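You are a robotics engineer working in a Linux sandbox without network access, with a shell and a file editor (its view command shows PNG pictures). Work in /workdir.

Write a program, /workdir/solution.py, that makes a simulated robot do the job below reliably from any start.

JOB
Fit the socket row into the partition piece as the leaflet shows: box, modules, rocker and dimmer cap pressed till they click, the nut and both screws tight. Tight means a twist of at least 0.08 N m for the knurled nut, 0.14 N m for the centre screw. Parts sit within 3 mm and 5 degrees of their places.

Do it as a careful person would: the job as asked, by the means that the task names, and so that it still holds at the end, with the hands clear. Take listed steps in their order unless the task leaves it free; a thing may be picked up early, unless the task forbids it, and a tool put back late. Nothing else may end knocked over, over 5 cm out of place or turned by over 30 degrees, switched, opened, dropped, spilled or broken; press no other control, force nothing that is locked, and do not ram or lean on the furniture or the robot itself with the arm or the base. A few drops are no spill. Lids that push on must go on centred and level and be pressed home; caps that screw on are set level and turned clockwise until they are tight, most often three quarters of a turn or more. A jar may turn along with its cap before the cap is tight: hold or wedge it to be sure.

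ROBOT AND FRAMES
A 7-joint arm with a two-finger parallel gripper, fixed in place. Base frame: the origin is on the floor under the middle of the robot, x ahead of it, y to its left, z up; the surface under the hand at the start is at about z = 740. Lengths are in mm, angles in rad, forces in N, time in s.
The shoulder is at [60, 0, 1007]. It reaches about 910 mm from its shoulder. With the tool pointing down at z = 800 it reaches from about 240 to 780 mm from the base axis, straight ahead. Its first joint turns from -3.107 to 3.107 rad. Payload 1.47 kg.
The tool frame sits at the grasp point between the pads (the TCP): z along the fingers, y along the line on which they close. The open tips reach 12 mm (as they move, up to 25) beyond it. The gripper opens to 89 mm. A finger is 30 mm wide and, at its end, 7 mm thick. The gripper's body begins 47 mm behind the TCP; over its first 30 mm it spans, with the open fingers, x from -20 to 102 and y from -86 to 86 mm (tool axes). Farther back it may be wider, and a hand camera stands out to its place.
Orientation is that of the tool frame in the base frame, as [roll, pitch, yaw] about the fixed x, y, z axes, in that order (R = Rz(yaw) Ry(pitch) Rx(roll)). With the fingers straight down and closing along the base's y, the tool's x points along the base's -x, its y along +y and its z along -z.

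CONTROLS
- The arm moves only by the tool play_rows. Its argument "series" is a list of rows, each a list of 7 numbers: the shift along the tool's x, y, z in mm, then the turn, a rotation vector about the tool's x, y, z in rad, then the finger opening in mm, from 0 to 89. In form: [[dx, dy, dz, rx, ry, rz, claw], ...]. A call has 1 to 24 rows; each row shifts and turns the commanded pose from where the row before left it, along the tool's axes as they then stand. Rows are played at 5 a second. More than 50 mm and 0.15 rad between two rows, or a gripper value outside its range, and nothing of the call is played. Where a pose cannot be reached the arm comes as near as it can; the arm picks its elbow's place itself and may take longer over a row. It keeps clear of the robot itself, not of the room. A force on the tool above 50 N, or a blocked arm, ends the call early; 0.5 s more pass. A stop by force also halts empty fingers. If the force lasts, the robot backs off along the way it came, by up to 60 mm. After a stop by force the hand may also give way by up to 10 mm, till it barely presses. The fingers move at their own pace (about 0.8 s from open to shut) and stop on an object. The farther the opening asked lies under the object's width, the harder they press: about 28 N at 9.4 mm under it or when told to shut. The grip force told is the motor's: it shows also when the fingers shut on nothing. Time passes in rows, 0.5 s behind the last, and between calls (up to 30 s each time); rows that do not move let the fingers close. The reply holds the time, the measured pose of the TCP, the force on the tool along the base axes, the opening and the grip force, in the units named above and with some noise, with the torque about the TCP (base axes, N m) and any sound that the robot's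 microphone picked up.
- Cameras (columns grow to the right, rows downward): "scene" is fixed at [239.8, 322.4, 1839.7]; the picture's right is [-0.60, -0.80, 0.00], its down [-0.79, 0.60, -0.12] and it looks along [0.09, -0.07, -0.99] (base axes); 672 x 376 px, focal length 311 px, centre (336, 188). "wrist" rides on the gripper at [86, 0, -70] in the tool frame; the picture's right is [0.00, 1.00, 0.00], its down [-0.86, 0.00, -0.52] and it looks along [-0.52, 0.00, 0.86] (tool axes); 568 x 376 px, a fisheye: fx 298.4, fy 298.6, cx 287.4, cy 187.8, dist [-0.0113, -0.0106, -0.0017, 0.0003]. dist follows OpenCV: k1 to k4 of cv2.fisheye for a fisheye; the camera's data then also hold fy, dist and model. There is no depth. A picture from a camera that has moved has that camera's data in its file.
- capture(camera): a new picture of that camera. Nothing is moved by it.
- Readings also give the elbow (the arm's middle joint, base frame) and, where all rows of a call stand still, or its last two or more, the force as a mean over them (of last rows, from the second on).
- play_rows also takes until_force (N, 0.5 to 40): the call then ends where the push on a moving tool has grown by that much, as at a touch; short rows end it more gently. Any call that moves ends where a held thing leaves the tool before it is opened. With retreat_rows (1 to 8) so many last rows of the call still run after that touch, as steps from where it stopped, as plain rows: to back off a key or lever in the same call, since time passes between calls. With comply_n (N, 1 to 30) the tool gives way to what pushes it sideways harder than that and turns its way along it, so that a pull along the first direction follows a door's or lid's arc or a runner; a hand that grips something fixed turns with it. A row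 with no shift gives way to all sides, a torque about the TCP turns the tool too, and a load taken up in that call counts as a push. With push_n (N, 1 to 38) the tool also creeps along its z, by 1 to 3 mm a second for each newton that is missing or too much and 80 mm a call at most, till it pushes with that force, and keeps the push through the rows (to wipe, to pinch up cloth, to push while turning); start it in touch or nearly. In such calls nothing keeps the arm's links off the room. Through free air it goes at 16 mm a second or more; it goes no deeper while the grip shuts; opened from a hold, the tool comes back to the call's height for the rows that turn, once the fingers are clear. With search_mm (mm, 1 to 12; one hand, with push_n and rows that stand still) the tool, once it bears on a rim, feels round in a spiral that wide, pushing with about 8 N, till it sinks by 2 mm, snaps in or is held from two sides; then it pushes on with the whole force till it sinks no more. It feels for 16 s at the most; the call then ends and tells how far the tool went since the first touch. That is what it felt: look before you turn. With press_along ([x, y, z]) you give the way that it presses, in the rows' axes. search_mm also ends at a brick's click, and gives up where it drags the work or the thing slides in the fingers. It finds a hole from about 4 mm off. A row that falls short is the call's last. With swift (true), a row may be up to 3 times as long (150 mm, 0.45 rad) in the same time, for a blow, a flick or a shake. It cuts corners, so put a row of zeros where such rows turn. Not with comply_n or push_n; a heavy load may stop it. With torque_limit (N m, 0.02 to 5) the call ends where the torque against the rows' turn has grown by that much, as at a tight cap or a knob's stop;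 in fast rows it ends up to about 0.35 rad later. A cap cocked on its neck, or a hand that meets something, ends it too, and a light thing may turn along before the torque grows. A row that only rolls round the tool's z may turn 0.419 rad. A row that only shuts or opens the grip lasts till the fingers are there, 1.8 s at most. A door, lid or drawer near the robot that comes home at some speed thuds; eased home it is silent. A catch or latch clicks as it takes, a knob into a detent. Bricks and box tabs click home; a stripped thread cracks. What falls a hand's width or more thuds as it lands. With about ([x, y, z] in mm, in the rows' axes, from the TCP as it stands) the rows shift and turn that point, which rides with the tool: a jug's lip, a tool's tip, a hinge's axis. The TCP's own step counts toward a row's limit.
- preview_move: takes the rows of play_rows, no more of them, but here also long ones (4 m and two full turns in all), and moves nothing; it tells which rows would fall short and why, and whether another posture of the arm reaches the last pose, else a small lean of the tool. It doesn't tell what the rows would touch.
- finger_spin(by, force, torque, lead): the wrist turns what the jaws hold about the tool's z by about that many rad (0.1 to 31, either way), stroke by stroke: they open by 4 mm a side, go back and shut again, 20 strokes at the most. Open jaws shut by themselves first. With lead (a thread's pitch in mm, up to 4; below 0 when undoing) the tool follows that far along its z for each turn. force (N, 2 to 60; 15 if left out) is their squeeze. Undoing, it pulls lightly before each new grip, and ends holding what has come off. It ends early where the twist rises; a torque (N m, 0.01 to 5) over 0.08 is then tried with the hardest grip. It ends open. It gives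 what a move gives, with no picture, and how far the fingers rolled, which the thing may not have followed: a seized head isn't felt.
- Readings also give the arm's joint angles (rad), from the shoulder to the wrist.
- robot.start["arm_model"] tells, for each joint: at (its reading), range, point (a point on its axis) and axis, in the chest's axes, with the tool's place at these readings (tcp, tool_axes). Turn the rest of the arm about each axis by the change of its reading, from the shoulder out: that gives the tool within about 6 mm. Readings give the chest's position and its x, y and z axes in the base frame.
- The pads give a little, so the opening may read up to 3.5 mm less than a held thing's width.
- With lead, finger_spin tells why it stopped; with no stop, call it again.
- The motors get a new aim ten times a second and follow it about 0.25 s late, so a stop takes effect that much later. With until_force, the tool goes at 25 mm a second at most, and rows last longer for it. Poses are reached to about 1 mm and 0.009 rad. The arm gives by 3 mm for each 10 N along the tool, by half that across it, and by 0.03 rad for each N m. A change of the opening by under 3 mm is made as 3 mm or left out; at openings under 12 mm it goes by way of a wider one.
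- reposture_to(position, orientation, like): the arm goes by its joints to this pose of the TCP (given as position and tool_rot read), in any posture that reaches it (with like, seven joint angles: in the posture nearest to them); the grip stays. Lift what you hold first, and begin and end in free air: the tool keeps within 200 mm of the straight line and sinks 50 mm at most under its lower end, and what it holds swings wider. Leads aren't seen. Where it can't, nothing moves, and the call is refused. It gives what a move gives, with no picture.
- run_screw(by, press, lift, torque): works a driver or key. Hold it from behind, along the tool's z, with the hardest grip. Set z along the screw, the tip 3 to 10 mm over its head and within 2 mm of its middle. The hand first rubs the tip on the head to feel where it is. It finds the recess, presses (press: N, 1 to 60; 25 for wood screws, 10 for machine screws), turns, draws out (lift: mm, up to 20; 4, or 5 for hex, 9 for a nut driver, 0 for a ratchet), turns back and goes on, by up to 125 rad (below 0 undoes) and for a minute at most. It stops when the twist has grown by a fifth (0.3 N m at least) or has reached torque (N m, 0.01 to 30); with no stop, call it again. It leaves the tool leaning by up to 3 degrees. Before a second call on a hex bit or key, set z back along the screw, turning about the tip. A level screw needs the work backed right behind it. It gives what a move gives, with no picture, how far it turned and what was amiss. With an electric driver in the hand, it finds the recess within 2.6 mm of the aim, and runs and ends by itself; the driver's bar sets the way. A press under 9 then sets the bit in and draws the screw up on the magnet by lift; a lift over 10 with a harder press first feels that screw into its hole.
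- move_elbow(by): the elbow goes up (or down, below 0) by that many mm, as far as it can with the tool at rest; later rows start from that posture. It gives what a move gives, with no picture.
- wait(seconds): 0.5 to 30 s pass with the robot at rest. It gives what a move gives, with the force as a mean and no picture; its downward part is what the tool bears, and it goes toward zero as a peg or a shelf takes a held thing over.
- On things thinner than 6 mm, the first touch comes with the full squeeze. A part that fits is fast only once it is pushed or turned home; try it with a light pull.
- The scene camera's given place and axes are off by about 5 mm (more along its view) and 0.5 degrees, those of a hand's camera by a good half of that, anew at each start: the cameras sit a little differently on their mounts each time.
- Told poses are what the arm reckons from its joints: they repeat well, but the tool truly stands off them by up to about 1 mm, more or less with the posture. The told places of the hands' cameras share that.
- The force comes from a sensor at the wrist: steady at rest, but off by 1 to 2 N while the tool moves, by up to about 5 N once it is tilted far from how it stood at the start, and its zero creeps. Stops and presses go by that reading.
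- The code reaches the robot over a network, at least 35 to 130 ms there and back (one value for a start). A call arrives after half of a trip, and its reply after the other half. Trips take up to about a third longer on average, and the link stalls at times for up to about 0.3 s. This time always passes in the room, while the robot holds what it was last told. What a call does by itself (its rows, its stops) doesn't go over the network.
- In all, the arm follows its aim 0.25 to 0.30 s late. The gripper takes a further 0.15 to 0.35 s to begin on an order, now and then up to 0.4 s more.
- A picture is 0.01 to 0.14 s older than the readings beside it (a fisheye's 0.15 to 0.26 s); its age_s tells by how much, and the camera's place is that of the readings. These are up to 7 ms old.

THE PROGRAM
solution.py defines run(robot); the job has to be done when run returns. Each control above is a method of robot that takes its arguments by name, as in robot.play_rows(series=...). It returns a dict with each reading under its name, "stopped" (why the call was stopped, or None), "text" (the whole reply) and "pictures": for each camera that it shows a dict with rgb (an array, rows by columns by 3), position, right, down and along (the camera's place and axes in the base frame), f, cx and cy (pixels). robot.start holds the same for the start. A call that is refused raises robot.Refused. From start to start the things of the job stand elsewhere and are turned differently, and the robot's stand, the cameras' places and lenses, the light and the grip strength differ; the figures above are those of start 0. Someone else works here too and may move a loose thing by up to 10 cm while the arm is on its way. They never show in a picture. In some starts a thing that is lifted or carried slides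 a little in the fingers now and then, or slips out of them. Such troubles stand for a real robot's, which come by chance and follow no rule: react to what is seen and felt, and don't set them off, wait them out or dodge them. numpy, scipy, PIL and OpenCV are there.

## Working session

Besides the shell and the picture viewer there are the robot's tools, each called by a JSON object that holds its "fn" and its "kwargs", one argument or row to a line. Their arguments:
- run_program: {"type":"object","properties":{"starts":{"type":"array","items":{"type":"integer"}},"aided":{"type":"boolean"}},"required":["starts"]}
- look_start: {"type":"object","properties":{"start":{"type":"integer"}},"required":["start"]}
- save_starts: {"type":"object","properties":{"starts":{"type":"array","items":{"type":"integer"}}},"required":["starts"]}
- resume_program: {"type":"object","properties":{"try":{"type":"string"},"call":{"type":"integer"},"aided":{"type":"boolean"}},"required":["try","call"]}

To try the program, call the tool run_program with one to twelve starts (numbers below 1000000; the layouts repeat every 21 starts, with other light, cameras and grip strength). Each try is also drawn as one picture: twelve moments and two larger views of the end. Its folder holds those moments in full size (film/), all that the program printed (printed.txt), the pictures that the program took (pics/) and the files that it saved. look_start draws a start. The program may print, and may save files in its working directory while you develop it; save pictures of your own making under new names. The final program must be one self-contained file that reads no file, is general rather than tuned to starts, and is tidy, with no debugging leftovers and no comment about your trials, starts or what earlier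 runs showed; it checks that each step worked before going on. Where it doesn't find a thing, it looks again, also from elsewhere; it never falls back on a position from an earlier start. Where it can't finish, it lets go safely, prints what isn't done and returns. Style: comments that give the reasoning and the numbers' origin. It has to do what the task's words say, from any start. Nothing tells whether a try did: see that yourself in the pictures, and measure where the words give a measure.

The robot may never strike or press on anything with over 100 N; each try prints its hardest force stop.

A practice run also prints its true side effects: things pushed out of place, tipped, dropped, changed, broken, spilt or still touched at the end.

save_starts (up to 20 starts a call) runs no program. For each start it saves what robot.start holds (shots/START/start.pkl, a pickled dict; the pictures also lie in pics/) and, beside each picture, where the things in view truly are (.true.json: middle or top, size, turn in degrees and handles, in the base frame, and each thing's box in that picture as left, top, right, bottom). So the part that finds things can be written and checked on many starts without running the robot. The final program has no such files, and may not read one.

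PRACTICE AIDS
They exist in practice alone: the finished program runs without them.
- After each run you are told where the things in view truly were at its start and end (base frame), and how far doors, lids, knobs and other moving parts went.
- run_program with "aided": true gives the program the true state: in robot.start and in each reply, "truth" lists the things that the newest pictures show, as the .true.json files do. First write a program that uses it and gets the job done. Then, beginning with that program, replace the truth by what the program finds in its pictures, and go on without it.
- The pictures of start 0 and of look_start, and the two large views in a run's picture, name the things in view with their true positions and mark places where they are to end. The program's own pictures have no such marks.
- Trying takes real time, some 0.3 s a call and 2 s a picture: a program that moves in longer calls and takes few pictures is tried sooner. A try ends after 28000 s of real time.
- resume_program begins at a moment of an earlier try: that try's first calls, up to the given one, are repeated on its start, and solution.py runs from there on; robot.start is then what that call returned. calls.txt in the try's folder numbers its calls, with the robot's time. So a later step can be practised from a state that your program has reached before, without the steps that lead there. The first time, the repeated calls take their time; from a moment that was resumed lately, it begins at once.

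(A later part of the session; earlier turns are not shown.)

```bash
cd /workdir && cat src/e_bench.py
```

```text
# ---------------------------------------------------------------- the bench

SCREWS = ("first screw", "second screw")
PARTS = ("box", "frame", "dimmer module", "data module", "power module", "switch module",
         "socket cover", "data cover", "dimmer cover", "rocker", "cap", "nut")
# A camera that looks straight down, the top of its picture toward a level pose's +x.
LOOKING_DOWN = flat(0, 0, 0, -np.pi / 2) @ DOWN


def kind_of(name):
    return "screw" if name in SCREWS else name


def shape_of(name):
    return SHAPES[kind_of(name)]


class Bench:
    """Knows where the things are, and moves and looks without hitting them."""

    def __init__(self, robot):
        self.robot, self.arm = robot, Arm(robot)
        self.chain = self.arm.chain
        self.mount = np.eye(4)
        self.camera = inv(self.arm.pose) @ View(robot.start["pictures"]["wrist"]).told
        self.level = 740.                    # the task's figure, until the partition is touched
        self.at = {}                         # name: pose, of all that is known and not in the hand
        self.last = {}                       # where things were last that have to be looked for
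        self.fitted = set()
        self.held, self.in_hand = None, None

    def solids(self, *but):
        found = [T @ shape_of(name).solids for name, T in self.at.items() if name not in but]
        return np.concatenate(found) if found else np.zeros((0, 4, 4))

    def carried(self, T):
        return T @ self.in_hand @ shape_of(self.held).solids if self.held else np.zeros((0, 4, 4))

    def links(self, q):
        """The forearm and the wrist, which are about 100 mm thick."""
        _, points, _ = self.chain.forward(q)
        return np.array([beam(points[3], points[4], 50), beam(points[4], points[6], 45)])

    def room(self, q, solids):
        """How far the arm, the hand and its load are from everything at these joints."""
        T = self.chain.forward(q)[0]
        moving = np.concatenate([T @ hand(self.arm.width), self.carried(T), self.links(q)])
        return min(clearance(moving, solids), lowest(moving) - self.level)

    def aloft(self, q):
        """Joints for the tool pulled in and up, over everything, with the same bearing and roll."""
        bearing = self.chain.polar(self.chain.forward(q)[0])[1]
        x, y = self.chain.shoulder[:2] + 400 * np.array([np.cos(bearing), np.sin(bearing)])
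        high = self.chain.solve(flat(x, y, self.level + 380 + 130 * (self.held == "driver"), bearing) @ DOWN)
        return np.r_[high[:6], q[6]]

    def ways(self, goal):
        """The ways by the joints that leave room enough: the direct one, then ever higher ones."""
        start, solids = self.arm.joints, self.solids()
        wanted = min(25, 0.8 * self.room(start, solids), 0.8 * self.room(goal, solids))
        higher = ([self.chain.solve(raised(self.chain.forward(q)[0], rise), q) for q in (start, goal)] for rise in (40, 80, 160))
        for stops in ([], *higher, [self.aloft(goal)], [self.aloft(start)]):
            way = [start, *(q for q in stops if q is not None), goal]
            if all(self.room(a + (b - a) * share, solids) >= wanted for a, b in zip(way, way[1:])
                   for share in np.linspace(0, 1, 3 + int(np.abs(b - a).max() / 0.1))):
                yield way[1:-1]

    def carry(self, way):
        """The robot's own moves are so fast that a part which slips is thrown. Rows of 25 mm
        follow the same way at 125 mm a second, so that it just drops."""
        poses = [self.arm.aim]
        for a, b in zip(way, way[1:]):
            for share in np.linspace(0, 1, 2 + int(np.abs(b - a).max() / 0.005))[1:]:
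                T = self.chain.forward(a + (b - a) * share)[0]
                step = inv(poses[-1]) @ T
                if norm(step[:3, 3]) > 22 or norm(turn_of(step)) > 0.12 or share == 1:
                    poses.append(T)
        if self.arm.play(poses[1:]):
            raise Trouble("the arm was stopped on its way")

    def travel(self, T):
        """Go to a pose in free air."""
        arm, goal = self.arm, self.chain.solve(T)
        if goal is None:
            raise Trouble("a pose is out of reach")
        for skip in (0, 0, 1, 3):
            stops = next(islice(self.ways(goal), skip, None), [self.aloft(arm.joints), self.aloft(goal)])
            with suppress(Refusal):
                if self.held:
                    self.carry([arm.joints, *stops, goal])
                else:
                    for q in stops:
                        arm.swing(self.chain.forward(q)[0], q)
                return arm.swing(T, goal)
            # From an odd posture the joints may find no way; rows bring the tool upright first.
            arm.lift(40)
            arm.line(self.chain.forward(self.aloft(arm.joints))[0], step=25)
        raise Trouble("the arm finds no way")

    def snap(self):
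        """A wrist picture. It may be 0.26 s old and the arm 0.3 s late, so stand first. The
        camera is placed from the tool, against which its own told place wanders by a mm."""
        self.arm.play([], still=1)
        reply = self.robot.capture(camera="wrist")
        view = View(reply["pictures"]["wrist"], self.arm.pose, self.arm.width, self.camera).mounted(self.mount)
        keep(view, self.held, reply.get("truth"))
        return view

    def look(self, point, height, heading=0.):
        """A picture of a point from that far above, or None. Where the arm cannot bring the
        camera straight over it, the camera leans."""
        frame, solids = flat(*point[:2], self.level, self.chain.polar(pose(point))[1] + heading), self.solids()
        for lean in np.array([0, 10, -10, 20, -20, 30, -30, 40, -40]) * DEG:
            T = frame @ pose((-height * np.tan(lean), 0, height), (0, -lean, 0)) @ LOOKING_DOWN @ inv(self.camera)
            q = self.chain.solve(T)
            if q is not None and self.room(q, solids) > 20:
                with suppress(Trouble):
                    self.travel(T)
                    view = self.snap()
                    return view.meter(self.at["partition"]) if "partition" in self.at else view
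        return None

    def look_over(self, frame, xs, ys, height):
        """Pictures of a grid of points, taken to and fro."""
        points = [(x, y, 0) for row, y in enumerate(ys) for x in xs[::(-1) ** row]]
        views = [self.look(point, height) for point in apply(frame, points)]
        return [view for view in views if view]

    def blockers(self, view, *but):
        return np.concatenate([self.solids(*but), self.carried(view.tool)])

    def shows(self, view, name):
        """Whether enough of a thing is in sight to measure it; a screw has to show whole."""
        points = np.vstack(ScrewFit.PARTS) if name in SCREWS else shape_of(name).edges[:, :3]
        return view.sees(apply(self.at[name], points), self.solids(name)).mean() > (0.95 if name in SCREWS else 0.4)

    def refit(self, name, view, spread=LYING, reach=8.):
        """Correct a thing's place from a picture. False if it is not where it was."""
        shape, blockers = shape_of(name), self.blockers(view, name)
        fit = ScrewFit(self.at[name], view) if name in SCREWS else Fit(shape, self.at[name], [view], spread, reach, blockers)
        if fit.good():
            self.at[name] = fit.pose if name in SCREWS else squared(shape, fit, [view], blockers)
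        return fit.good()

    def calibrate(self):
        """The told camera pose is off by some mm. Pictures of the partition from four rolls of
        the wrist show by how much, but for the height, which a light touch gives."""
        arm, views, centre = self.arm, [], self.at["partition"]
        bearing = self.chain.polar(centre)[1]
        for roll in (-130, -45, 45, 130):
            self.travel(flat(*centre[:2, 3], self.level + 195, bearing + roll * DEG) @ DOWN)
            views.append(self.snap().meter(centre))
        spread = np.array([15, 15, 5, 0.003, 0.003, 0.1])
        fit = Fit(SHAPES["partition"], centre, views, spread, 14., mount=(np.eye(4), MOUNT))
        over = flat(*fit.pose[:2, 3], self.level + BOARD + tip(20), yaw_of(fit.pose)) @ flat(0, -55, 0, np.pi / 2) @ DOWN
        self.travel(raised(over, 60))
        arm.grip(20)
        arm.line(raised(over, 12), until_force=3)
        if not arm.line(raised(over, -12), step=1.5, until_force=3):
            raise Trouble("the partition was not felt where it was seen")
        self.level = arm.pose[2, 3] - tip(20) - BOARD
        arm.lift(60)
        arm.grip(89)
        spread[2] = 0.05
        fit = Fit(SHAPES["partition"], flat(*fit.pose[:2, 3], self.level, yaw_of(fit.pose)), views, spread, 6.,
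                  mount=(fit.mount, MOUNT))
        if not fit.good(0.7):
            raise Trouble("the partition does not fit its pictures")
        self.mount, self.at["partition"] = fit.mount, flat(*fit.pose[:2, 3], self.level, yaw_of(fit.pose))
        say("mount", self.mount[:3, 3], turn_of(self.mount) / DEG, self.level, fit.share, turn_of(fit.pose) / DEG)
        return views

    def find_partition(self):
        """From 560 mm up the fisheye takes in all that the arm can reach in one direction."""
        self.arm.lift(max(0, self.level + 380 - self.arm.pose[2, 3]))
        for bearing in np.array([0, 40, -40, 80, -80]) * DEG:
            frame = flat(*self.chain.shoulder[:2], self.level, bearing) @ pose((480, 0, 0))
            view = self.look(frame[:3, 3], 560)
            if view:
                survey = Survey([view], frame, (400, 620), 3.)
                view.meter(next(survey.matches(SHAPES["partition"]))[1])
                T = survey.find("partition", least=0.4)
                if T is not None:
                    # Its x runs to the right as the leaflet is read, from the robot's side.
                    away = (T[:3, 3] - self.chain.shoulder) @ T[:3, 1] > 0
                    self.at["partition"] = flat(*T[:2, 3], self.level, yaw_of(T) + np.pi * (not away))
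                    return
        raise Trouble("the partition is not found")

    def spot(self, name, survey, least=0.1):
        """Search a survey for a thing, with all that is known left out of it. Gives whether it is there."""
        self.at.pop(name, None)
        survey.cover(self.solids())
        if name not in SCREWS:
            T = survey.find(name, self.solids(), least)
            if T is not None:
                self.at[name] = T
            return T is not None
        # From afar a screw is a speck. A close look shows whether it is one, and how it lies.
        near = (T for T in survey.brass_spots() if self.chain.polar(T)[0] < 860)
        for T, _ in zip(near, range(4)):
            for heading in (0, 50 * DEG, -50 * DEG):
                view = self.look(T[:3, 3], 215, heading)
                if view and view.sees(raised(T, 3)[None, :3, 3], self.solids())[0]:
                    fit = ScrewFit(T, view)
                    if fit.good():
                        self.at[name] = fit.pose
                        return True
                    break
        return False

    def survey_bench(self, shift=0., height=400.):
        """Twelve pictures cover the bench as far as the arm reaches; from 400 mm up the fingers
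        stay over the leaflet and the driver."""
        return self.look_over(self.at["partition"] @ pose((shift, shift, 0)), (-380, -140, 100, 320), (-150, 20, 190), height)

    def whole(self, views):
        return Survey(views, self.at["partition"] @ pose((-20, 50, 0)), (500, 330))

    def explore(self):
        """Find the tall things first, so that the camera can then be calibrated lower down."""
        self.find_partition()
        views = []
        for shift, height in ((0, 400), (-50, 440), (50, 440)):
            views += self.survey_bench(shift, height)
            behind = Survey(views, self.at["partition"] @ pose((0, 230, 0)), (450, 150))
            if self.spot("leaflet", behind) and self.spot("tool block", self.whole(views)):
                break
        else:
            raise Trouble("the leaflet or the driver is not found")
        self.at["driver"] = self.at["tool block"]
        views += self.calibrate()
        survey = self.whole([view.mounted(self.mount) for view in views])
        rough = self.at.pop("driver")
        self.spot("tool block", survey)
        self.at["driver"] = self.at.setdefault("tool block", rough)
        for name in PARTS:
            self.spot(name, survey)
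        for name in ("hand driver", "strip"):
            self.spot(name, survey, 0.3)
        for name in SCREWS:
            self.spot(name, survey)
        for name in (*PARTS, *SCREWS):
            if name not in self.at:
                # It may be hidden by another part, and is looked for again when its turn comes.
                with suppress(Trouble):
                    self.find_again(name)
        for name, T in self.at.items(): R = inv(self.at['partition']) @ T; say('at', name, R[:3, 3], round(yaw_of(R) / DEG))

    def lose(self, name):
        self.last[name] = self.at.pop(name)

    def account_for(self, name):
        """Find what has been lost sight of, so that nothing unknown lies in the way."""
        for other in set(self.last) - {name}:
            with suppress(Trouble):
                self.find_again(other)
        if name not in self.at:
            self.find_again(name)

    def check_round(self, name, view):
        """Correct a thing's place from a picture, and see whether the parts round it still lie
        as they did; someone may have moved one. Gives whether all is as known."""
        for other in set(PARTS) & set(self.at) - self.fitted - {name}:
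            T, shape = self.at[other], shape_of(other)
            blockers = self.solids(other)
            if norm((T - self.at[name])[:2, 3]) < 200 and view.sees(apply(T, shape.edges[:, :3]), blockers).mean() > 0.8:
                fit = Fit(shape, T, [view], LYING, 4., blockers)
                if fit.count >= 20 and not fit.good(0.3):
                    say('moved?', other, fit.share)
                    self.lose(other)
        if not self.refit(name, view):
            self.lose(name)
        return not self.last

    def find_again(self, name):
        """Look round where a thing was last, then over the whole bench, from new places each time."""
        self.arm.grip(89)
        if name in self.last:
            frame = flat(*self.last.pop(name)[:2, 3], self.level, yaw_of(self.at["partition"]))
            if self.spot(name, Survey(self.look_over(frame, (-70, 70), (-70, 70), 330), frame, (220, 220)), 0.2):
                return
        for shift, height in ((30, 400), (-40, 330)):
            if self.spot(name, self.whole(self.survey_bench(shift, height))):
                return
        raise Trouble(f"the {name} is not found")
```

```bash
cd /workdir && cat src/f_hand.py src/g_take.py
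```

```text
# ---------------------------------------------------------------- planning grips

class Grip:
    """A way to hold a part: the camera's heading in the part's frame, the width between the
    pads, and how high over the part's foot the fingertips end. fits: it can be fitted so.
    Pads that come with a skew need more room, span, until they have turned the part square.
    cost is counted against a grip that holds less well than another."""

    def __init__(self, heading, width, low, fits=True, x=0., tilt=0., skew=0., span=None, cost=0.):
        self.heading, self.tilt, self.skew = (heading + skew) * DEG, tilt * DEG, skew * DEG
        self.width, self.low, self.fits, self.x, self.cost = width, low, fits and not skew, x, cost
        self.span = span or width / np.cos(self.skew) + 30 * np.tan(abs(self.skew))

    def tool(self, tilt=0., slide=0.):
        """The tool in the part's frame. A tilt about the closing line keeps the pads flat on
        the part and brings the wrist nearer; then the pads' low corner is set on the middle."""
        tilt += self.tilt
        ends = pose((slide + 22 * np.sin(tilt), 0, self.low + 15 * abs(np.sin(tilt))), (0, -tilt, 0))
        return flat(self.x, 0, 0, self.heading) @ ends @ DOWN @ pose((0, 0, -tip(self.width)))


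def square(width, low, across_fits=True, cost=0.):
    return [Grip(heading, width, low, heading % 180 == 90 or across_fits, skew=skew, cost=cost)
            for heading in (0, 90, 180, 270) for skew in (0, -15, 15, -30, 30)]


def round_about(width, low):
    return [Grip(heading, width, low) for heading in range(0, 360, 15)]


# The more of a part is between the pads the better it holds, so flat parts are gripped down
# to the bench. A cover that lies on the frame leaves room only for a higher grip.
DEEP = 0.4
HIGH_GRIP = {"socket cover": 7, "data cover": 7, "rocker": 7, "dimmer cover": 3}
GRIPS = {
    # The box hangs level from its middle divider; outside it the fingers would meet the board.
    "box": [Grip(heading, 2, 20) for heading in (90, 270)],
    # A module's block offers the pads only 5 mm, so it is rather carried by its plate. Across
    # the row the fingers would land on the box's pins when they hold the block.
    **{name: [Grip(heading, 70, 13) for heading in (0, 180)] + square(BLOCK, PLATE + 1.5, False, 12)
       for name in SHAPES if "module" in name},
    "frame": [Grip(heading, 81, 0.8) for heading in (0, 180)] + [Grip(heading, 24, DEEP, False) for heading in (90, 270)],
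    **{name: square(COVER, DEEP) + square(COVER, low, cost=12) for name, low in HIGH_GRIP.items()},
    "nut": round_about(21, DEEP), "cap": round_about(36, 4),
    # The head goes in the pads' corner, so that the shank stands clear of the fingers' side.
    # The tilt keeps the box on the hand's back off the frame when the screw is stood up.
    "screw": [Grip(0, HEAD, 0, x=13.5, tilt=-5)]
    + [Grip(heading, HEAD, 1, False, -3, span=HEAD + 8 * abs(np.sin(heading * DEG))) for heading in range(0, 360, 15)],
    # The driver often stands too far out for an upright hand. From the side the camera also sees its pad.
    "driver": [Grip(heading, 42, 172, tilt=tilt) for heading in (90, 270) for tilt in (-30, -35, -40)]}
GRIPS["dimmer module"] += [Grip(heading, BUSH, BLOCK_TOP + 1.5, False, cost=5) for heading in (0, 90, 180, 270)]

HOVER = 90.       # the tool looks from this far over a grip; the fingertips then clear the partition


class Planner(Bench):
    """Finds ways to get at a part. It moves nothing."""

    def reachable(self, T, *rises):
        q = self.chain.solve(T)
        return q is not None and all(self.chain.solve(raised(T, rise), q) is not None for rise in rises)

    def play_left(self, T, opening, width, solids):
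        """The least gap round the hand while it comes down on a grip and shuts."""
        moving = np.concatenate([T @ pose((0, 0, tip(width) - tip(opening))) @ fingers(opening), T @ hand_body(opening)])
        return clearance(np.concatenate([raised(moving, rise) for rise in (0, 8, 20, 40, 65)]), solids, 6.)

    def on_bench(self, T):
        """What lies between things that stand on the bench is bench."""
        hull = cv2.convexHull(np.float32([P[:2, 3] for P in self.at.values()]))
        return cv2.pointPolygonTest(hull, tuple(T[:2, 3]), True) > -10

    def in_opening(self, name):
        shaft = self.at["partition"] @ block(SLOT[0], SLOT[1], 0, BOARD)[None]
        return clearance(self.at[name] @ shape_of(name).solids, shaft) < 0

    def grips(self, name, at):
        """The grips with room for the hand on a part that lies so, the cheapest first: grip,
        tool in the part's frame, opening, and whether the part can be fitted from it."""
        solids, options = self.solids(name), []
        for grip, tilt, slide in product(GRIPS[kind_of(name)], np.array([0, 12, 24, 36, 48, -12, -24]) * DEG, (0, 8, -8)):
            fits = grip.fits and tilt == 0 and slide == 0
            cost = 10 * (not fits) + 10 * abs(tilt) + abs(slide) / 4 + 20 * (grip.span / grip.width - 1) + grip.cost
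            options.append((cost, len(options), grip, grip.tool(tilt, slide), fits, None))
        heapq.heapify(options)
        while options:
            cost, order, grip, tool, fits, opening = heapq.heappop(options)
            if opening:
                yield grip, tool, opening, fits
                continue
            # The play is shared between the part's side of the fingers and the other.
            T, openings = at @ tool, [min(89, grip.span + 2 * margin) for margin in (8, 5, 3)]
            gap, opening = max((min(self.play_left(T, opening, grip.width, solids), (opening - grip.span) / 2 - 1.5), opening)
                               for opening in openings)
            if gap > 0.5 and self.reachable(T, HOVER):
                heapq.heappush(options, (cost + 4 / gap + 0.1 * abs(self.chain.solve(T)[6]), order, grip, tool, fits, opening))

    def way_out(self, name, grip, tool):
        """The tool's poses that take a part up to over the board, or None. A part that reaches
        under the board is first slid clear; one in the opening is turned square to it."""
        W, T, solids = self.at["partition"], raised(self.at[name], 2), self.solids(name)
        moving = np.concatenate([shape_of(name).solids, tool @ hand(grip.width)])
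        board, (x, y) = W @ SHAPES["partition"].solids, (inv(W) @ T)[:2, 3]
        turn = wrap(yaw_of(inv(W) @ T), np.pi / 2) * (shape_of(name).turn != (0, 0) and name not in SCREWS)
        centred = [W @ flat(to, 0, 0, -turn) @ pose((-x, -y, 0)) @ inv(W) @ T
                   for to in (np.clip(x, -80, 80), x) if self.in_opening(name)]
        aside = [W @ pose((far * np.cos(a), far * np.sin(a), 0)) @ inv(W) @ T
                 for far in (4, 8, 14, 22, 35, 50, 70) for a in np.arange(8) * np.pi / 4]
        least = min(1, clearance(T @ moving, solids)) - 0.1

        def slides(ends):
            for end in ends:
                way = [between(T, end, share) for share in np.linspace(0, 1, 2 + int(norm((end - T)[:3, 3]) / 4))]
                if clearance(np.concatenate([P @ moving for P in way]), solids) > least and self.reachable(end @ tool, HOVER):
                    yield way

        for wanted in (2.5, 0.3):
            for way in slides([T, *centred, *aside]):
                if clearance(np.concatenate([raised(way[-1], rise) @ moving for rise in range(0, 64, 8)]), board) > wanted:
                    return [P @ tool for P in way]
        for way in slides(centred):
            way += self.thread(way[-1], moving, solids)
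            if way[-1][2, 3] > self.level + BOARD and self.reachable(way[-1] @ tool, 20):
                return [P @ tool for P in way]
        return None

    def thread(self, T, moving, solids):
        """A module's plate is wider than the opening, so it has to come out tipped about the
        row. Of the ways over a lattice of rise, side step and tip, the widest is taken."""
        axis = self.at["partition"] @ pose((0, 0, PLATE))
        queue, seen = [(-2., 0, 0, (0, 0, 0), [])], {(0, 0, 0)}
        while queue:
            tightness, _, _, here, way = heapq.heappop(queue)
            if here[0] * 3 > BOARD + 25:
                return way
            for step in ((1, 0, 0), (0, 1, 0), (0, -1, 0), (0, 0, 1), (0, 0, -1)):
                rise, side, tipped = there = tuple(np.add(here, step))
                if there not in seen and abs(side) <= 6 and abs(tipped) <= 10:
                    seen.add(there)
                    P = axis @ pose((0, 1.5 * side, 3 * rise), (5 * tipped * DEG, 0, 0)) @ inv(axis) @ T
                    gap = min(clearance(P @ moving, solids, 2.), lowest(P @ moving) - self.level + 1)
                    if gap > 0.3:
                        heapq.heappush(queue, (max(tightness, -gap), -rise, len(way), there, way + [P]))
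        return []

    def plan_grip(self, name):
        """The cheapest grip from which the part can be taken out, or None."""
        for (grip, tool, opening, fits), _ in zip(self.grips(name, self.at[name]), range(12)):
            if self.way_out(name, grip, tool):
                return grip, tool, opening, fits
        return None

    def plan_rake(self, name):
        """Where shut fingers come down behind a part that has no room round it, and by what
        they push it to where it has. They lean over the part so as to reach under the board;
        where even so they cannot get behind it, they come down on top and drag it."""
        T, solids, shut = self.at[name], self.solids(name), hand(0)
        own = T @ shape_of(name).solids
        least = min(1, clearance(own, solids)) - 0.1
        for short, length, heading in product((0, 4, 8, 12, 16), (45, 70, 100), range(0, 360, 30)):
            ahead = flat(*T[:2, 3], self.level, yaw_of(self.at["partition"]) + heading * DEG)
            push = length * ahead[:3, 0]
            if clearance(np.concatenate([pose(push * share) @ own for share in np.linspace(0, 1, 6)]), solids) < least \
                    or not self.on_bench(pose(push) @ T):
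                continue
            best, widest = None, 1.
            for lean, side in product((0, 12, 24, 30, 35, 40), (90, -90)):
                tool = ahead @ pose(turn=(0, lean * DEG, 0)) @ flat(0, 0, 0, side * DEG) @ DOWN @ pose((0, 0, -tip(0)))
                tool = raised(tool, self.level + 1.5 - lowest(tool @ shut))
                while clearance(tool @ shut, own, 3.) < 2:
                    tool = pose(-ahead[:3, 0]) @ tool
                tool = pose(short * ahead[:3, 0]) @ tool
                stroke = [tool @ pose((0, 0, -back)) for back in range(0, 120, 10)] + [pose(push * share) @ tool for share in (0.5, 1)]
                gap = clearance(np.concatenate([P @ shut for P in stroke]), solids, 4.)
                if gap > widest and all(self.reachable(P) for P in (tool, *stroke[-3:])):
                    best, widest = tool, gap
            if best is not None and next(self.grips(name, pose(0.8 * push) @ T), None):
                return best, push
        raise Trouble(f"there is no room to grip the {name}")

    def free_spot(self, taken=()):
        """A pose for the held part where it is easy to grip again, away from the spots taken."""
        name, solids, shape = self.held, self.solids(), shape_of(self.held)
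        places = [self.at["partition"] @ pose((x, y, 0)) for x in range(-360, 361, 20) for y in range(-170, 171, 20)
                  if abs(x) > 170 or abs(y) > 75]
        places = [place for place in places if all(norm((place - other)[:2, 3]) > 70 for other in taken)]
        places = sorted(filter(self.on_bench, places), key=lambda place: abs(self.chain.polar(place)[0] - 420))
        for wanted, place, yaw in product((25, 14, 6), places, range(0, 360, 45)):
            spot = place @ flat(0, 0, 0, yaw * DEG)
            T = spot @ inv(self.in_hand)
            if clearance(spot @ shape.solids, solids) < wanted or not self.reachable(T, HOVER):
                continue
            after = [(spot @ grip.tool(), grip.width) for grip in GRIPS[kind_of(name)] if grip.fits]
            if abs(self.chain.solve(T)[6]) < 2 and self.play_left(T, self.arm.width + 16, self.arm.width, solids) > 5 \
                    and any(self.reachable(G, HOVER) and self.play_left(G, min(89, width + 16), width, solids) > 5
                            for G, width in after):
                return spot
        raise Trouble(f"there is no free place for the {name}")


# ---------------------------------------------------------------- taking and putting

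class Hand(Planner):

    def __init__(self, robot):
        super().__init__(robot)
        self.gripped = 0.                    # the opening when the held part was taken

    def take(self, name):
        """Pick a part up. Gives whether it can be fitted from this grip."""
        arm = self.arm
        if self.held:
            self.set_down()
        for _ in range(12):
            self.account_for(name)
            plan = self.plan_grip(name)
            if plan is None:
                self.rake(name)
                continue
            grip, tool, opening, fits = plan
            say('grip', name, 'heading', grip.heading / DEG, 'lean', lean_of(tool) / DEG, 'opening', opening, 'low', grip.low, fits)
            hover = raised(self.at[name] @ tool, HOVER)
            arm.grip(89)
            self.travel(hover)
            view = self.snap()
            if not self.shows(view, name):
                view = self.look(self.at[name][:3, 3], 215) or view
                self.travel(hover)
            if not self.check_round(name, view):
                continue
            T, way = self.at[name] @ tool, self.way_out(name, grip, tool)
            if not way or norm(T[:2, 3] - hover[:2, 3]) > 4 or norm(turn_of(inv(T) @ hover)) > 0.06 + 0.1 * (name in SCREWS):
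                continue
            if not self.grasp(name, grip, tool, opening):
                arm.line(hover)
                continue
            if len(way) > 2 and arm.play(way, until_force=12):
                raise Trouble(f"the {name} is caught")
            arm.lift(max(35, hover[2, 3] - arm.aim[2, 3]), step=25)
            if norm(turn_of(inv(arm.aim) @ T)) > 0.2:
                arm.line(pose(arm.aim[:3, 3], turn_of(T)))
            return self.still_held(self.snap()) and fits
        raise Trouble(f"the {name} could not be picked up")

    def grasp(self, name, grip, tool, opening):
        """Come down on a part and shut the fingers. Gives whether they hold it."""
        arm, T = self.arm, self.at[name] @ tool
        arm.grip(opening)
        arm.line(raised(T, HOVER - 15))
        # Fingers that are to end on the bench feel for it, which also tells the part's height.
        feel = grip.low == 0
        arm.line(raised(T, 4 * feel), step=6, until_force=6)
        if feel and arm.pose[2, 3] < T[2, 3] + 5.5:
            arm.line(raised(T, -1.8), step=2, still=1)
            T = raised(T, np.clip(arm.pose[2, 3] - T[2, 3], -2, 2))
        if arm.pose[2, 3] > T[2, 3] + 1.5:
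            return False
        arm.grip(0)
        # The pads give, so the opening reads up to 3.5 mm less than the width.
        if not max(0.5, grip.width - 4.5) < arm.width < grip.span + 2.5:
            say('bad width', arm.width)
            arm.grip(opening)
            return False
        # The pads centre and square the part; along them it stays as it lay.
        off = inv(arm.pose) @ T
        self.in_hand = pose(off[:3, 3] * (1, 0, 1), turn_of(off) * (0, 1, 0)) @ inv(tool) @ flat(0, 0, 0, grip.skew)
        self.held, self.gripped = name, arm.width
        del self.at[name]
        return True

    def rake(self, name):
        arm, (T, push) = self.arm, self.plan_rake(name)
        say('rake', name, push, lean_of(T) / DEG)
        back = pose((0, 0, -110))
        self.travel(T @ back)
        arm.grip(0)
        landed = arm.line(T @ pose((0, 0, -20)), step=5, until_force=4) or arm.line(T, step=2, until_force=3)
        if arm.aim[2, 3] - T[2, 3] < shape_of(name).height + 2:
            arm.lift(-2 * bool(landed))
            arm.shift(push, step=3, until_force=10)
            self.at[name] = pose((arm.aim - T)[:3, 3] * (1, 1, 0)) @ self.at[name]
        arm.line(arm.aim @ back, step=15)
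        self.lose(name)

    def still_held(self, view):
        """Measure how the part sits in the fingers."""
        if self.empty():
            raise Trouble(f"the {self.held} slipped out of the fingers")
        if self.held in SCREWS:
            return True
        shape, guess, pads = shape_of(self.held), view.tool @ self.in_hand, view.tool @ pose((0, 0, 18))
        fit = Fit(shape, guess, [view], GRIPPED, 4., about=pads)
        # It may have slid down, and box and frame may have been caught by their next crosspiece.
        shifts = [(0, 0, -slid) for slid in (2, 6, 10, 14)] + [(-PITCH, 0, 0), (PITCH, 0, 0)] * (self.held in ("box", "frame"))
        for shift in shifts:
            if not fit.good(0.85):
                other = Fit(shape, guess @ pose(shift), [view], SLID, 6., about=pads)
                fit = other if other.share > fit.share + 0.08 else fit
        if fit.good(0.5):
            self.in_hand = inv(view.tool) @ fit.pose
            say('in hand', self.in_hand[:3, 3], turn_of(self.in_hand @ DOWN) / DEG)
        return fit.good(0.5)

    def empty(self):
        """A screw that was gripped askew may turn in the fingers and get thinner."""
        return self.arm.slipped or self.arm.width < (3 if self.held in SCREWS else max(0.5, self.gripped - 12))

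    def recover(self):
        """After a trouble: get clear, and get the hand free without dropping anything."""
        arm = self.arm
        arm.resync()
        if self.held and self.empty():
            arm.grip(0)
            if arm.width > 1:
                # The part still hangs by some narrower bit of it, so it is lowered till it rests.
                arm.lift(self.level + tip(0) - arm.pose[2, 3], step=5, until_force=3)
            name = self.held
            self.let_go()
            self.lose(name)
        arm.slipped = False
        arm.lift(np.clip(self.level + 200 - arm.pose[2, 3], 0, 80), step=15)
        if self.held == "driver":
            self.put_driver_back()
        elif self.held:
            self.set_down()

    def let_go(self, margin=5.):
        self.at[self.held], self.held = self.arm.pose @ self.in_hand, None
        self.arm.grip(max(self.arm.width + 3 + 2 * margin, 16))

    def set_down(self):
        """Put the held part on a free spot. One where it lands too high is not free after all."""
        name, arm, taken = self.held, self.arm, []
        while True:
            spot = self.free_spot(taken)
            self.travel(raised(spot @ inv(self.in_hand), HOVER))
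            self.still_held(self.snap())
            T = spot @ inv(self.in_hand)
            if not arm.line(raised(T, 12), step=5, until_force=4):
                arm.line(raised(T, -4), step=2, until_force=3)
            taken.append(spot)
            say('set down', arm.pose[2, 3] - T[2, 3])
            if arm.pose[2, 3] < T[2, 3] + 6 or len(taken) == 3:
                break
            arm.line(raised(T, HOVER))
        self.let_go()
        self.at[name] = flat(*self.at[name][:2, 3], self.level, yaw_of(self.at[name]))
        arm.lift(HOVER)

    def put_driver_back(self):
        arm, home = self.arm, self.at["tool block"]
        self.travel(raised(home @ inv(self.in_hand), HOVER))
        self.still_held(self.snap())
        T = home @ inv(self.in_hand)
        for aside in [(0, 0)] + [(3 * np.cos(a), 3 * np.sin(a)) for a in np.arange(6) * np.pi / 3]:
            aim = pose((*aside, 0)) @ T
            arm.line(raised(aim, 72), until_force=4)
            arm.line(raised(aim, -3), step=4, until_force=4)
            say('driver down', arm.pose[2, 3] - T[2, 3])
            if arm.pose[2, 3] - T[2, 3] < 6:
                self.let_go(8)
                self.at["driver"] = home
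                arm.lift(HOVER)
                return
        raise Trouble("the driver does not go into its block")

    def fetch(self, name):
        """Get a part into the hand the way it is fitted, by way of a free spot if need be."""
        for _ in range(3):
            if self.take(name):
                return
            self.set_down()
        raise Trouble(f"the {name} cannot be gripped the way it is fitted")
```

```bash
cd /workdir && cat src/h_job.py src/z_run.py; cat dev/t7.py dev/t6.py dev/t10.py dev/trace.py dev/aid.py
```

```text
# ---------------------------------------------------------------- the job

class Seat:
    """Where a part ends: place in the row and height of its foot over the bench. Coming down it
    can first touch at entry over that; under inside it is past every rim and can be pressed."""

    def __init__(self, x, z, entry, inside, clicks=False):
        self.pose, self.entry, self.inside, self.clicks = pose((x, 0, z)), entry, inside, clicks


SEATS = {
    "box": Seat(0, 18, 47, 12, True),
    "power module": Seat(PLACES[0], 38, 30, 2.6, True), "data module": Seat(PLACES[1], 38, 30, 2.6, True),
    "switch module": Seat(PLACES[2], 38, 30, 2.6, True), "dimmer module": Seat(PLACES[3], 38, 30, 2.6, True),
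    "frame": Seat(0, 63, 37, 1.7),
    "socket cover": Seat(PLACES[0], 70, 8, 2), "data cover": Seat(PLACES[1], 70, 8, 2),
    "rocker": Seat(PLACES[2], 70, 10, 2.5, True), "dimmer cover": Seat(PLACES[3], 70, 30, 3.4),
    "nut": Seat(PLACES[3], 79, 21, 12), "cap": Seat(PLACES[3], 80, 20, 10, True)}

FLOOR = 70 + COVER_FLOOR          # where a screw enters its cover, over the bench
STANDING = FLOOR + 7.6            # the top of a screw that stands on its thread


class Job(Hand):

    def __init__(self, robot):
        super().__init__(robot)
        self.rest = 0.                       # the upward force told in free air, just over a seat
        self.tight = set()

    def where(self):
        """The held part's pose in the partition's frame."""
        return inv(self.at["partition"]) @ self.arm.pose @ self.in_hand

    def easiest(self, targets, *rises):
        """Of poses for the held part, the one with room for the arm and its joints far from their ends."""
        solids = self.solids()

        def merit(target):
            T = self.at["partition"] @ target @ inv(self.in_hand)
            if not self.reachable(T, *rises):
                return -np.inf
            q = self.chain.solve(T)
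            return min(0, clearance(self.links(q), solids) - 10) - abs(q[6]) - abs(q[3] - 1.8)

        return max(targets, key=merit)

    def line_up(self, target, rise):
        """Hover over a target and give the held part's pose for it. Part and partition are
        measured in one picture, so the errors of arm and camera drop out."""
        partition = self.at["partition"]
        self.travel(raised(partition @ target @ inv(self.in_hand), rise))
        view = self.snap()
        if not self.still_held(view):
            raise Trouble(f"the {self.held} has shifted in the fingers")
        fit = Fit(SHAPES["partition"], partition, [view], np.array([1, 1, 0.05, 0.001, 0.001, 0.005]), 4.,
                  self.blockers(view, "partition"))
        return (fit.pose if fit.good() else partition) @ target

    def lower(self, T, entry, inside, reach=4):
        """Bring the tool down toward T, feeling round wherever the part lands on a rim."""
        arm = self.arm
        arm.line(raised(T, entry + 4), until_force=8)
        self.rest = arm.force[2]
        for _ in range(3):
            arm.line(raised(T, -3), step=2, until_force=5)
            landed = arm.pose[2, 3] - T[2, 3]
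            say('landed', landed, self.where()[:3, 3])
            if landed < inside:
                return True
            arm.push(10, 2, self.rest, search_mm=reach)
            found = arm.pose[2, 3] - T[2, 3]
            say('searched', found, self.where()[:3, 3])
            arm.relax(self.rest)
            if found < inside:
                return True
            if landed - found > 1.5:
                T = pose((*(arm.pose - T)[:2, 3], 0)) @ T
            arm.lift(3)
            arm.line(raised(T, found + 3), step=3, until_force=5)
        return False

    def raise_grip(self, name, place):
        """Fingers that reach down to a cover's foot keep it out of the frame. Turned by 10
        degrees it rests on the frame by its corners, and there it is gripped anew, higher up."""
        arm = self.arm
        rise = HIGH_GRIP[name] - apply(inv(self.in_hand), (0, 0, tip(arm.width)))[2]
        if rise < 1:
            return
        if not self.lower(place @ flat(0, 0, 0, 10 * DEG) @ inv(self.in_hand), SEATS[name].entry, FRAME_TOP - LEDGE + 2):
            raise Trouble(f"the {name} does not come down on the frame")
        lying = arm.pose @ self.in_hand
        arm.grip(arm.width + 8)
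        arm.lift(rise)
        arm.grip(0)
        self.in_hand = inv(arm.pose) @ lying
        arm.lift(5)
        arm.line(raised(place @ inv(self.in_hand), FRAME_TOP - LEDGE + 5))
        self.still_held(self.snap())

    def drop_in(self, name, place):
        """Fingers round a module's plate get no deeper than the board; it falls the last 12 mm
        between the box's walls."""
        arm, T = self.arm, place @ inv(self.in_hand)
        arm.line(raised(T, 40), until_force=8)
        self.rest = arm.force[2]
        depth = max(1.5, self.level + BOARD + 1 - lowest(T @ fingers(arm.width)))
        arm.line(raised(T, depth), step=3, until_force=5, still=1)
        say('landed', arm.pose[2, 3] - T[2, 3], self.where()[:3, 3])
        self.let_go(2)
        self.at[name] = place

    def set_in(self, name):
        """Fetch a part and lower it into its seat. Gives the pose that it is to have."""
        seat = SEATS[name]
        self.fetch(name)
        turns = range(0, 360, 15 if name in ("nut", "cap") else 180)
        target = self.easiest([seat.pose @ flat(0, 0, 0, turn * DEG) for turn in turns], -3, seat.entry + 45)
        for _ in range(3):
            place = self.line_up(target, seat.entry + 45)
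            if "module" in name and self.gripped > BLOCK + 10:
                self.drop_in(name, place)
                return place
            if name in HIGH_GRIP:
                self.raise_grip(name, place)
            T = place @ inv(self.in_hand)
            if self.lower(T, min(seat.entry, self.arm.pose[2, 3] - T[2, 3] - 4), seat.inside) and self.still_held(self.snap()):
                off = (self.arm.pose @ self.in_hand - place)[:3, 3]
                if off[2] < seat.inside + 0.5 and norm(off[:2]) < 3.5:
                    return place
            self.arm.line(raised(T, seat.entry + 45), step=10)
        raise Trouble(f"the {name} does not go into its place")

    def press_home(self, name):
        """Press on a part's top with the fingertips, unless it stands too high to be in its
        guides. On the dimmer module they stand apart, to both sides of the spindle."""
        arm, opening, part = self.arm, 20 * (name == "dimmer module"), self.at[name]
        top = RIM - 3 if name == "box" else BLOCK_TOP if opening else shape_of(name).height
        T = flat(*part[:2, 3], part[2, 3] + top + tip(opening), yaw_of(arm.aim)) @ DOWN
        arm.line(raised(T, 25), step=10)
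        if name == "box":
            # Across the divider, which would else get between the fingers.
            T = T @ flat(0, 0, 0, -np.sign(arm.joints[6]) * np.pi / 2)
            arm.line(raised(T, 25))
        arm.grip(opening)
        arm.line(raised(T, -8), step=2, until_force=5)
        say('touched', arm.pose[2, 3] - T[2, 3])
        if arm.pose[2, 3] < T[2, 3] + SEATS[name].inside + 2:
            arm.press(self.rest)

    def leave(self, name, place):
        """Rise from a fitted part and see that it stays, within the task's 3 mm and 5 degrees."""
        arm = self.arm
        arm.lift(HOVER)
        arm.grip(89)
        view = self.snap()
        fit = Fit(shape_of(name), place, [view], np.array([1, 1, 1, 0.01, 0.01, 0.02]), 5., self.blockers(view, name))
        off = inv(place) @ fit.pose
        say(name, 'off its place', off[:3, 3], turn_of(off) / DEG, fit.share)
        if not fit.good(0.4):
            self.lose(name)
            raise Trouble(f"the {name} is not seen in its place")
        self.at[name] = fit.pose
        if norm(off[:3, 3]) > 3 or norm(turn_of(off)) > 5 * DEG:
            raise Trouble(f"the {name} sits askew")
        if SEATS[name].clicks and not arm.snapped:
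            raise Trouble(f"the {name} does not click")
        self.at[name], arm.heard = place, ""
        self.fitted.add(name)

    def fit_part(self, name):
        arm, place, clicks = self.arm, self.set_in(name), SEATS[name].clicks
        if self.held:
            if clicks:
                arm.press(self.rest)
            self.let_go(3)
        # It may have been let fall, or have slid in the fingers before it clicked.
        if clicks and not arm.snapped:
            self.at[name] = place
            self.press_home(name)
        self.leave(name, place)

    def fit_nut(self, name):
        arm, place = self.arm, self.set_in(name)
        for count in range(6):
            stopped = arm.call("finger_spin", by=20, force=15, torque=0.14, lead=1.)
            arm.resync()
            say('spun', self.where()[:3, 3])
            if stopped:
                break
            if count == 0:
                # The nut is on its thread now; the open fingers rise so as not to end on the cover.
                arm.opening = arm.width
                arm.lift(2)
        self.let_go(3)
        if not (stopped and "torque asked for" in stopped):
            raise Trouble("the nut does not get tight")
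        self.leave(name, place)

    def peck(self, T):
        """Find a screw's hole by straight pecks on a widening spiral. Dragged sideways the
        screw would tilt in the pads, and a tilted screw jams in its thread."""
        arm, centre, height, through = self.arm, T, 10., False
        arm.line(raised(T, height + 2), until_force=8)
        for count in range(45):
            radius = 0.7 if through else 0.4 * np.sqrt(count)
            aim = pose((radius * np.cos(2.4 * count), radius * np.sin(2.4 * count), 0)) @ centre
            arm.play([raised(arm.aim, 1.5)] * 2 + [raised(aim, height + 1.5)], still=1)
            arm.line(raised(aim, -2), step=1, until_force=3)
            height = arm.pose[2, 3] - T[2, 3]
            say('pecked', height, self.where()[:3, 3], arm.reply["moment"])
            if height < 1.7:
                return
            # Under the cover's 3 mm floor comes the module's hole; the cover slides to meet it.
            if height < 5 and not through:
                centre = pose((*(arm.pose - T)[:2, 3], 0)) @ T
            through = height < 5
        raise Trouble("the screw does not go into its hole")

    def stand_screw(self, name, x):
        """The hand is pitched nearly level so that the screw hangs upright. Pointing along the
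        row, the fingers pass over the data cover's blocks and can set it 6 mm deep."""
        arm = self.arm
        self.fetch(name)
        seat = self.at["partition"] @ pose((x, 0, FLOOR - 6)) @ inv(SCREW_TIP)
        self.travel(raised(seat @ inv(self.in_hand), 55))
        self.peck(seat @ inv(self.in_hand))
        self.let_go(3)
        arm.lift(50)
        head = apply(self.at["partition"], (x, 0, STANDING - 1))
        view = self.look(head, 230)
        # The log of green / blue is about 1 on the brass head and under 0.2 on either cover.
        if view:
            _, green, blue = np.median(view.sample(view.project(head + circle(5.5, 0)[:, :3])[None])[0], 0) + 12
            say('standing', np.log(green / blue))
            if np.log(green / blue) < 0.4:
                self.lose(name)
                raise Trouble(f"the {name} does not stand in its hole")
        self.fitted.add(name)

    def drive_screw(self, x):
        arm = self.arm
        target = self.easiest([flat(x, 0, STANDING - BIT, turn * DEG) for turn in range(0, 360, 30)], -10, 30)
        T = self.line_up(target, 30) @ inv(self.in_hand)
        # A touch on the board in front of the frame tells just how far the tip stands out.
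        board = pose(self.at["partition"][:3, :3] @ (0, -57, BOARD - STANDING)) @ T
        arm.line(raised(board, 30 + STANDING - BOARD))
        arm.line(raised(board, 5), step=5, until_force=4)
        arm.line(raised(board, -8), step=1, until_force=3)
        T = raised(T, arm.pose[2, 3] - board[2, 3])
        say('board touch', arm.pose[2, 3] - board[2, 3])
        arm.lift(15 + STANDING - BOARD)
        arm.line(raised(T, 15))
        for aside in [(0, 0)] + [(r * np.cos(a), r * np.sin(a)) for r in (2, 3.6) for a in np.arange(6) * np.pi / 3 + r]:
            aim = pose((*aside, 0)) @ T
            arm.line(raised(aim, 5), step=5, until_force=4, still=1)
            # The arm's aim is coarse in angle, which counts at the end of the long driver.
            aim = pose((*((aim - arm.pose) @ self.in_hand)[:2, 3], 0)) @ aim
            rest = arm.force[2]
            arm.line(raised(aim, -6), step=1, until_force=3)
            touch = arm.pose[2, 3] - T[2, 3]
            say('bit touch', aside, self.where()[:3, 3], touch)
            # In the recess the tip stands 2.5 mm under the head's top, beside the head over 5 mm.
            if -4.5 < touch < -1.1:
                arm.heard = ""
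                for _ in range(5):
                    arm.push(13, 8, rest)
                    if "click" in arm.heard:
                        break
                twist = arm.reply["moment"][2]
                say('driven', twist, self.where()[:3, 3], 'click' in arm.heard)
                arm.relax(rest)
                self.unwind()
                if twist > 0.25:
                    arm.lift(30, step=3, until_force=8)
                    return
            arm.lift(8, step=3)
        raise Trouble("the bit finds no recess")

    def unwind(self):
        """The clutch leaves the bit wedged in the screw; the hand gives way to the twist."""
        arm = self.arm
        for _ in range(3):
            twist = arm.reply["moment"][2]
            if abs(twist) < 0.1:
                break
            axis = (arm.aim @ self.in_hand)[:3, 3]
            arm.line(pose(axis, (0, 0, 0.09 * twist)) @ pose(-axis) @ arm.aim, still=2)

    def tighten_screws(self):
        self.take("driver")
        # The block is loose, so the driver goes back to where it has just stood.
        stood = self.arm.pose @ self.in_hand
        self.at["tool block"] = flat(*stood[:2, 3], self.level, yaw_of(stood))
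        for name, x in zip(SCREWS, PLACES[1::-1]):
            if name not in self.tight:
                self.drive_screw(x)
                self.tight.add(name)
        self.put_driver_back()

    def clear_opening(self):
        """What lies under the opening would be shut in by the box. One part may be in the way of another."""
        for name in sorted((*PARTS, *SCREWS), key=lambda name: -shape_of(name).height) * 2:
            if name in self.at and self.in_opening(name):
                self.attempt(lambda: (self.take(name), self.set_down()), tries=2)
        self.account_for("box")
        if any(self.in_opening(name) for name in (*PARTS, *SCREWS) if name in self.at):
            raise Trouble("a part lies under the opening")

    def attempt(self, step, *arguments, tries=4):
        """Try a step till it works. Gives None then, else the last trouble."""
        for _ in range(tries):
            try:
                step(*arguments)
                return None
            except Trouble as error:
                trouble = error
                say('TROUBLE', trouble); print('TROUBLE', trouble); save(self, 'trouble%d' % _N[0])
            for _ in range(3):
                try:
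                    self.recover()
                    break
                except Trouble as error:
                    say('TROUBLE in recover', error); print('TROUBLE in recover', error)
            else:
                break
        return trouble

    def steps(self):
        """The leaflet's steps in its order."""
        def fit(*names):
            return [(f"the {name}", self.fit_nut if name == "nut" else self.fit_part, name) for name in names]

        return [("finding the parts", self.explore), ("clearing the opening", self.clear_opening),
                *fit("box", "power module", "data module", "switch module", "dimmer module", "frame",
                     "socket cover", "data cover"),
                ("the data cover's screw", self.stand_screw, SCREWS[0], PLACES[1]),
                ("the socket cover's screw", self.stand_screw, SCREWS[1], PLACES[0]),
                ("tightening the screws", self.tighten_screws), *fit("rocker", "dimmer cover", "nut", "cap")]


def run(robot):
    job = Job(robot)
    steps = job.steps()
    for index, (_, *step) in enumerate(steps):
        trouble = job.attempt(*step)
        if trouble:
            print(f"Stopped: {trouble}. Not done: {', '.join(what for what, *_ in steps[index:])}.")
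            return
    print("The socket row is fitted.")
def go(b,first=None,last=None):
    steps=b.steps()
    if first: steps=steps[[s[0] for s in steps].index(first)+1:]
    for what,step,*a in steps:
        t=b.attempt(step,*a)
        if t: print('FAILED',what,t); return
        save(b,what)
        if what==last: return
    print('ALL DONE')
def run(robot):
  try: go(Job(robot))
  finally: dump()
def run(robot):
  try:
    b=restore(Job,robot,'033_start31','nut')
    b.fit_part('cap'); save(b,'cap')
  finally: dump()
# data: drop parts on their way and take the search pictures (aided, for the truth)
def run(robot):
  try:
    b=Job(robot); arm=b.arm
    seed=int(abs(robot.start['pictures']['wrist']['rgb'].astype(int).sum()))%100000; rng=np.random.default_rng(seed)
    stage=STAGE
    go(b,None,stage)
    log=[]
    todo=[n for n in ("box","power module","data module","switch module","dimmer module","frame","socket cover","data cover","rocker","dimmer cover","nut","cap") if n not in b.fitted]
    if stage=='the frame': todo+=list(SCREWS)
    for name in todo:
        try:
            b.take(name)
            seat=SEATS.get(name) or Seat(PLACES[1],FLOOR,10,0)
            target=b.easiest([seat.pose@flat(0,0,0,t*DEG) for t in (0,180)],-3,seat.entry+45)
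            G=raised(b.at['partition']@target@inv(b.in_hand),seat.entry+45)
            d=norm((G-arm.aim)[:2,3]); s=1-rng.uniform(0,min(1,220/d))
            q0,q1=arm.joints,b.chain.solve(G); T=b.chain.forward(q0+(q1-q0)*s)[0]
            T=raised(T,max(0,G[2,3]-T[2,3]-10))
            tilt=rng.choice([0,0,0,40,65])*DEG*(name not in('box','frame'))
            P=raised(T@pose(turn=(0,-tilt,0)),30*(tilt>0))
            if P[2,0]<-0.01: P=raised(T@pose(turn=(0,tilt,0)),30)
            if b.chain.solve(P) is not None and b.room(b.chain.solve(P),b.solids())>10: T=P
            b.travel(T); b.let_go(10); was=b.at.pop(name); arm.grip(89); arm.lift(40)
        except Trouble as e:
            say('TROUBLE',e)
            if not b.held: continue
            was=arm.pose@b.in_hand; b.held=None; arm.slipped=False; arm.resync(); arm.grip(89); arm.lift(60)
        frame=flat(*was[:2,3],b.level,yaw_of(b.at['partition'])); n0=len(_VIEWS)
        b.look_over(frame,(-70,70),(-70,70),330); b.look(frame[:3,3],270)
        tr={}
        for e in _VIEWS[n0:]:
            for t in e['truth']: tr[(NAMES.get(t['name'],t['name']),tuple(t['centre']) if 'screw' in t['name'] else 0)]=t
        t=tr.get((name,0))
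        log.append(dict(name=name,was=was,at=dict(b.at),fitted=set(b.fitted),level=b.level,views=list(range(n0,len(_VIEWS))),truth=t,all=list(tr.values())))
        say('dropped',name,was[:3,3],t)
        if t: b.at[name]=flat(*t['centre'][:2],t['foot_top_z'][0],t['yaw']*DEG)
        _pk.dump(log,open('drops.pkl','wb'))
        if name=='box' and t and t['foot_top_z'][1]>800: pass
  finally: dump()
import pickle as _pk, re as _re, os as _os
np.set_printoptions(precision=2, suppress=True, linewidth=200)
_LOG = open('trace.txt', 'w') if _os.path.basename(_os.getcwd()) not in ('dev', 'workdir', 'src') else open(_os.devnull, 'w')
_N = [0]
_VIEWS = []
_DRAW = [True]
def say(*a):
    print(*a, file=_LOG, flush=True)
def _short(t):
    t=t.replace('the force on the tool changed by as much as was asked; the commanded pose now lies on the row\'s line, as far along as the tool got','FORCE')
    return _re.sub(r'mean force: \[.*?\]','',t)[:400]
def trace(arm, control, arguments):
    _N[0] += 1
    r = arm.reply
    extra = [l for l in r['text'].split('\n') if not _re.match(r'(time_s|position|tool_rot|contact_force|moment|width|grasp_force|joint|elbow|chest)', l)]
    opt = {k: v for k, v in arguments.items() if k not in ('series','position','like','orientation')}
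    say('  #%d' % _N[0], control if control != 'play_rows' else 'rows%d' % len(arguments['series']), opt or '', 't', r['time_s'], r['position'], 'F', r['contact_force'], 'w', r['width'], r['grasp_force'], 'j3 %.2f' % r['joint angles'][2], _short(' | '.join(extra)))
_FITS = [0]
def trace_fit(fit, shape, views, seen):
    if not _DRAW[0] or len(views) > 1 or __import__("sys")._getframe(2).f_code.co_name in ("check_round","squared"): return
    _FITS[0] += 1
    v = views[0]; shown, pixels, normal, found = seen[0]
    im = cv2.resize(v.data['rgb'][..., ::-1], None, fx=2, fy=2, interpolation=cv2.INTER_CUBIC)
    P = v.project(apply(fit.pose, shape.edges[shown, :3]))
    for q, p, n, f in zip(P, pixels, normal, found):
        ok = f > 4 and abs((q - p) @ n) < 0.8
        cv2.circle(im, tuple(int(k) for k in (q + .5) * 2), 1, (0, 255, 0) if ok else (255, 0, 255), -1)
    name = [k for k, s in SHAPES.items() if s is shape or s.tumbled is shape]
    cv2.imwrite('fit%03d_%s.jpg' % (_FITS[0], name[0].replace(' ', '_') if name else 'x'), im)
    say('   fit', _FITS[0], name, fit.pose[:3, 3], turn_of(fit.pose) / DEG, 'share %.2f n %d str %.2f' % (fit.share, fit.count, fit.strength))
def keep(view, tag, truth=None):
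    _N[0] += 1
    _VIEWS.append(dict(pic=view.data, tool=view.tool, opening=getattr(view, 'opening', 0), camera=view.camera, tag=tag, call=_N[0], truth=truth))
    say('  #%d' % _N[0], 'capture', len(_VIEWS) - 1, tag)
def dump(**more):
    _pk.dump(dict(views=_VIEWS, **more), open('views.pkl', 'wb'))
NAMES={'cavity box':'box','four-way frame':'frame','switch rocker':'rocker','knurled nut':'nut','dimmer cap':'cap','electric cross screwdriver':'driver','socket row leaflet':'leaflet','tool block':'tool block'}
def aided_world(b):
    import sys,pickle,glob
    T0={t['name']:t['centre'] for t in b.robot.start['truth']}
    def miss(i):
        L={t['name']:t['centre'] for t in pickle.load(open('/workdir/dev/truth.pkl','rb'))[i]}
        return np.median([norm(np.array(L[n])-T0[n]) for n in T0 if n in L])
    layout=min(range(20),key=miss); say('layout',layout)
    f=[x for x in glob.glob('/workdir/runs/0*_start%d/log.pkl'%layout) if x.split('/')[3][:3] in('009','010','011')][0]
    L=pickle.load(open(f,'rb')); x=pickle.load(open('/workdir/dev/part.pkl','rb'))[layout]
    b.at['partition']=flat(x[0],x[1],740,x[3]/100); S=[]
    for e in L['log']:
        for t in e['truth']:
            n=NAMES.get(t['name'],t['name'])
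            if n=='centre screw':
                if not any(np.allclose(t['centre'],u['centre'],atol=3) for u in S): S.append(t)
            elif n in SHAPES:
                b.at[n]=flat(*t['centre'][:2],740,t['yaw']*DEG)
                if n=='leaflet': b.at[n]=b.at[n]@pose((0,-96,0))
    for n in('driver','tool block'): b.at[n]=b.at['partition']@pose((-440,100,0))
    for i,t in enumerate(S): b.at['screw %d'%(i+1)]=flat(*t['centre'][:2],740,t['yaw']*DEG+np.pi)@pose((4.5,0,0))
def save(b,tag):
    d={k:v for k,v in b.__dict__.items() if k not in('robot','arm','chain')}
    _pk.dump((d,b.chain.__dict__,b.arm.aim,b.arm.opening,_N[0]),open('state_%s.pkl'%tag.replace(' ','_'),'wb')); say('== saved',tag,'at call',_N[0])
def restore(cls,robot,run,tag):
    import glob
    d,ch,aim,opening,n=_pk.load(open(glob.glob('/workdir/runs/%s*/state_%s.pkl'%(run,tag.replace(' ','_')))[0],'rb'))
    b=cls.__new__(cls); b.__dict__.update(d); b.robot=robot; b.chain=Chain.__new__(Chain); b.chain.__dict__.update(ch)
    a=b.arm=Arm.__new__(Arm); a.robot,a.chain,a.reply,a.heard,a.aim,a.opening,a.slipped=robot,b.chain,robot.start,'',aim,opening,False; _N[0]=n
    return b
```

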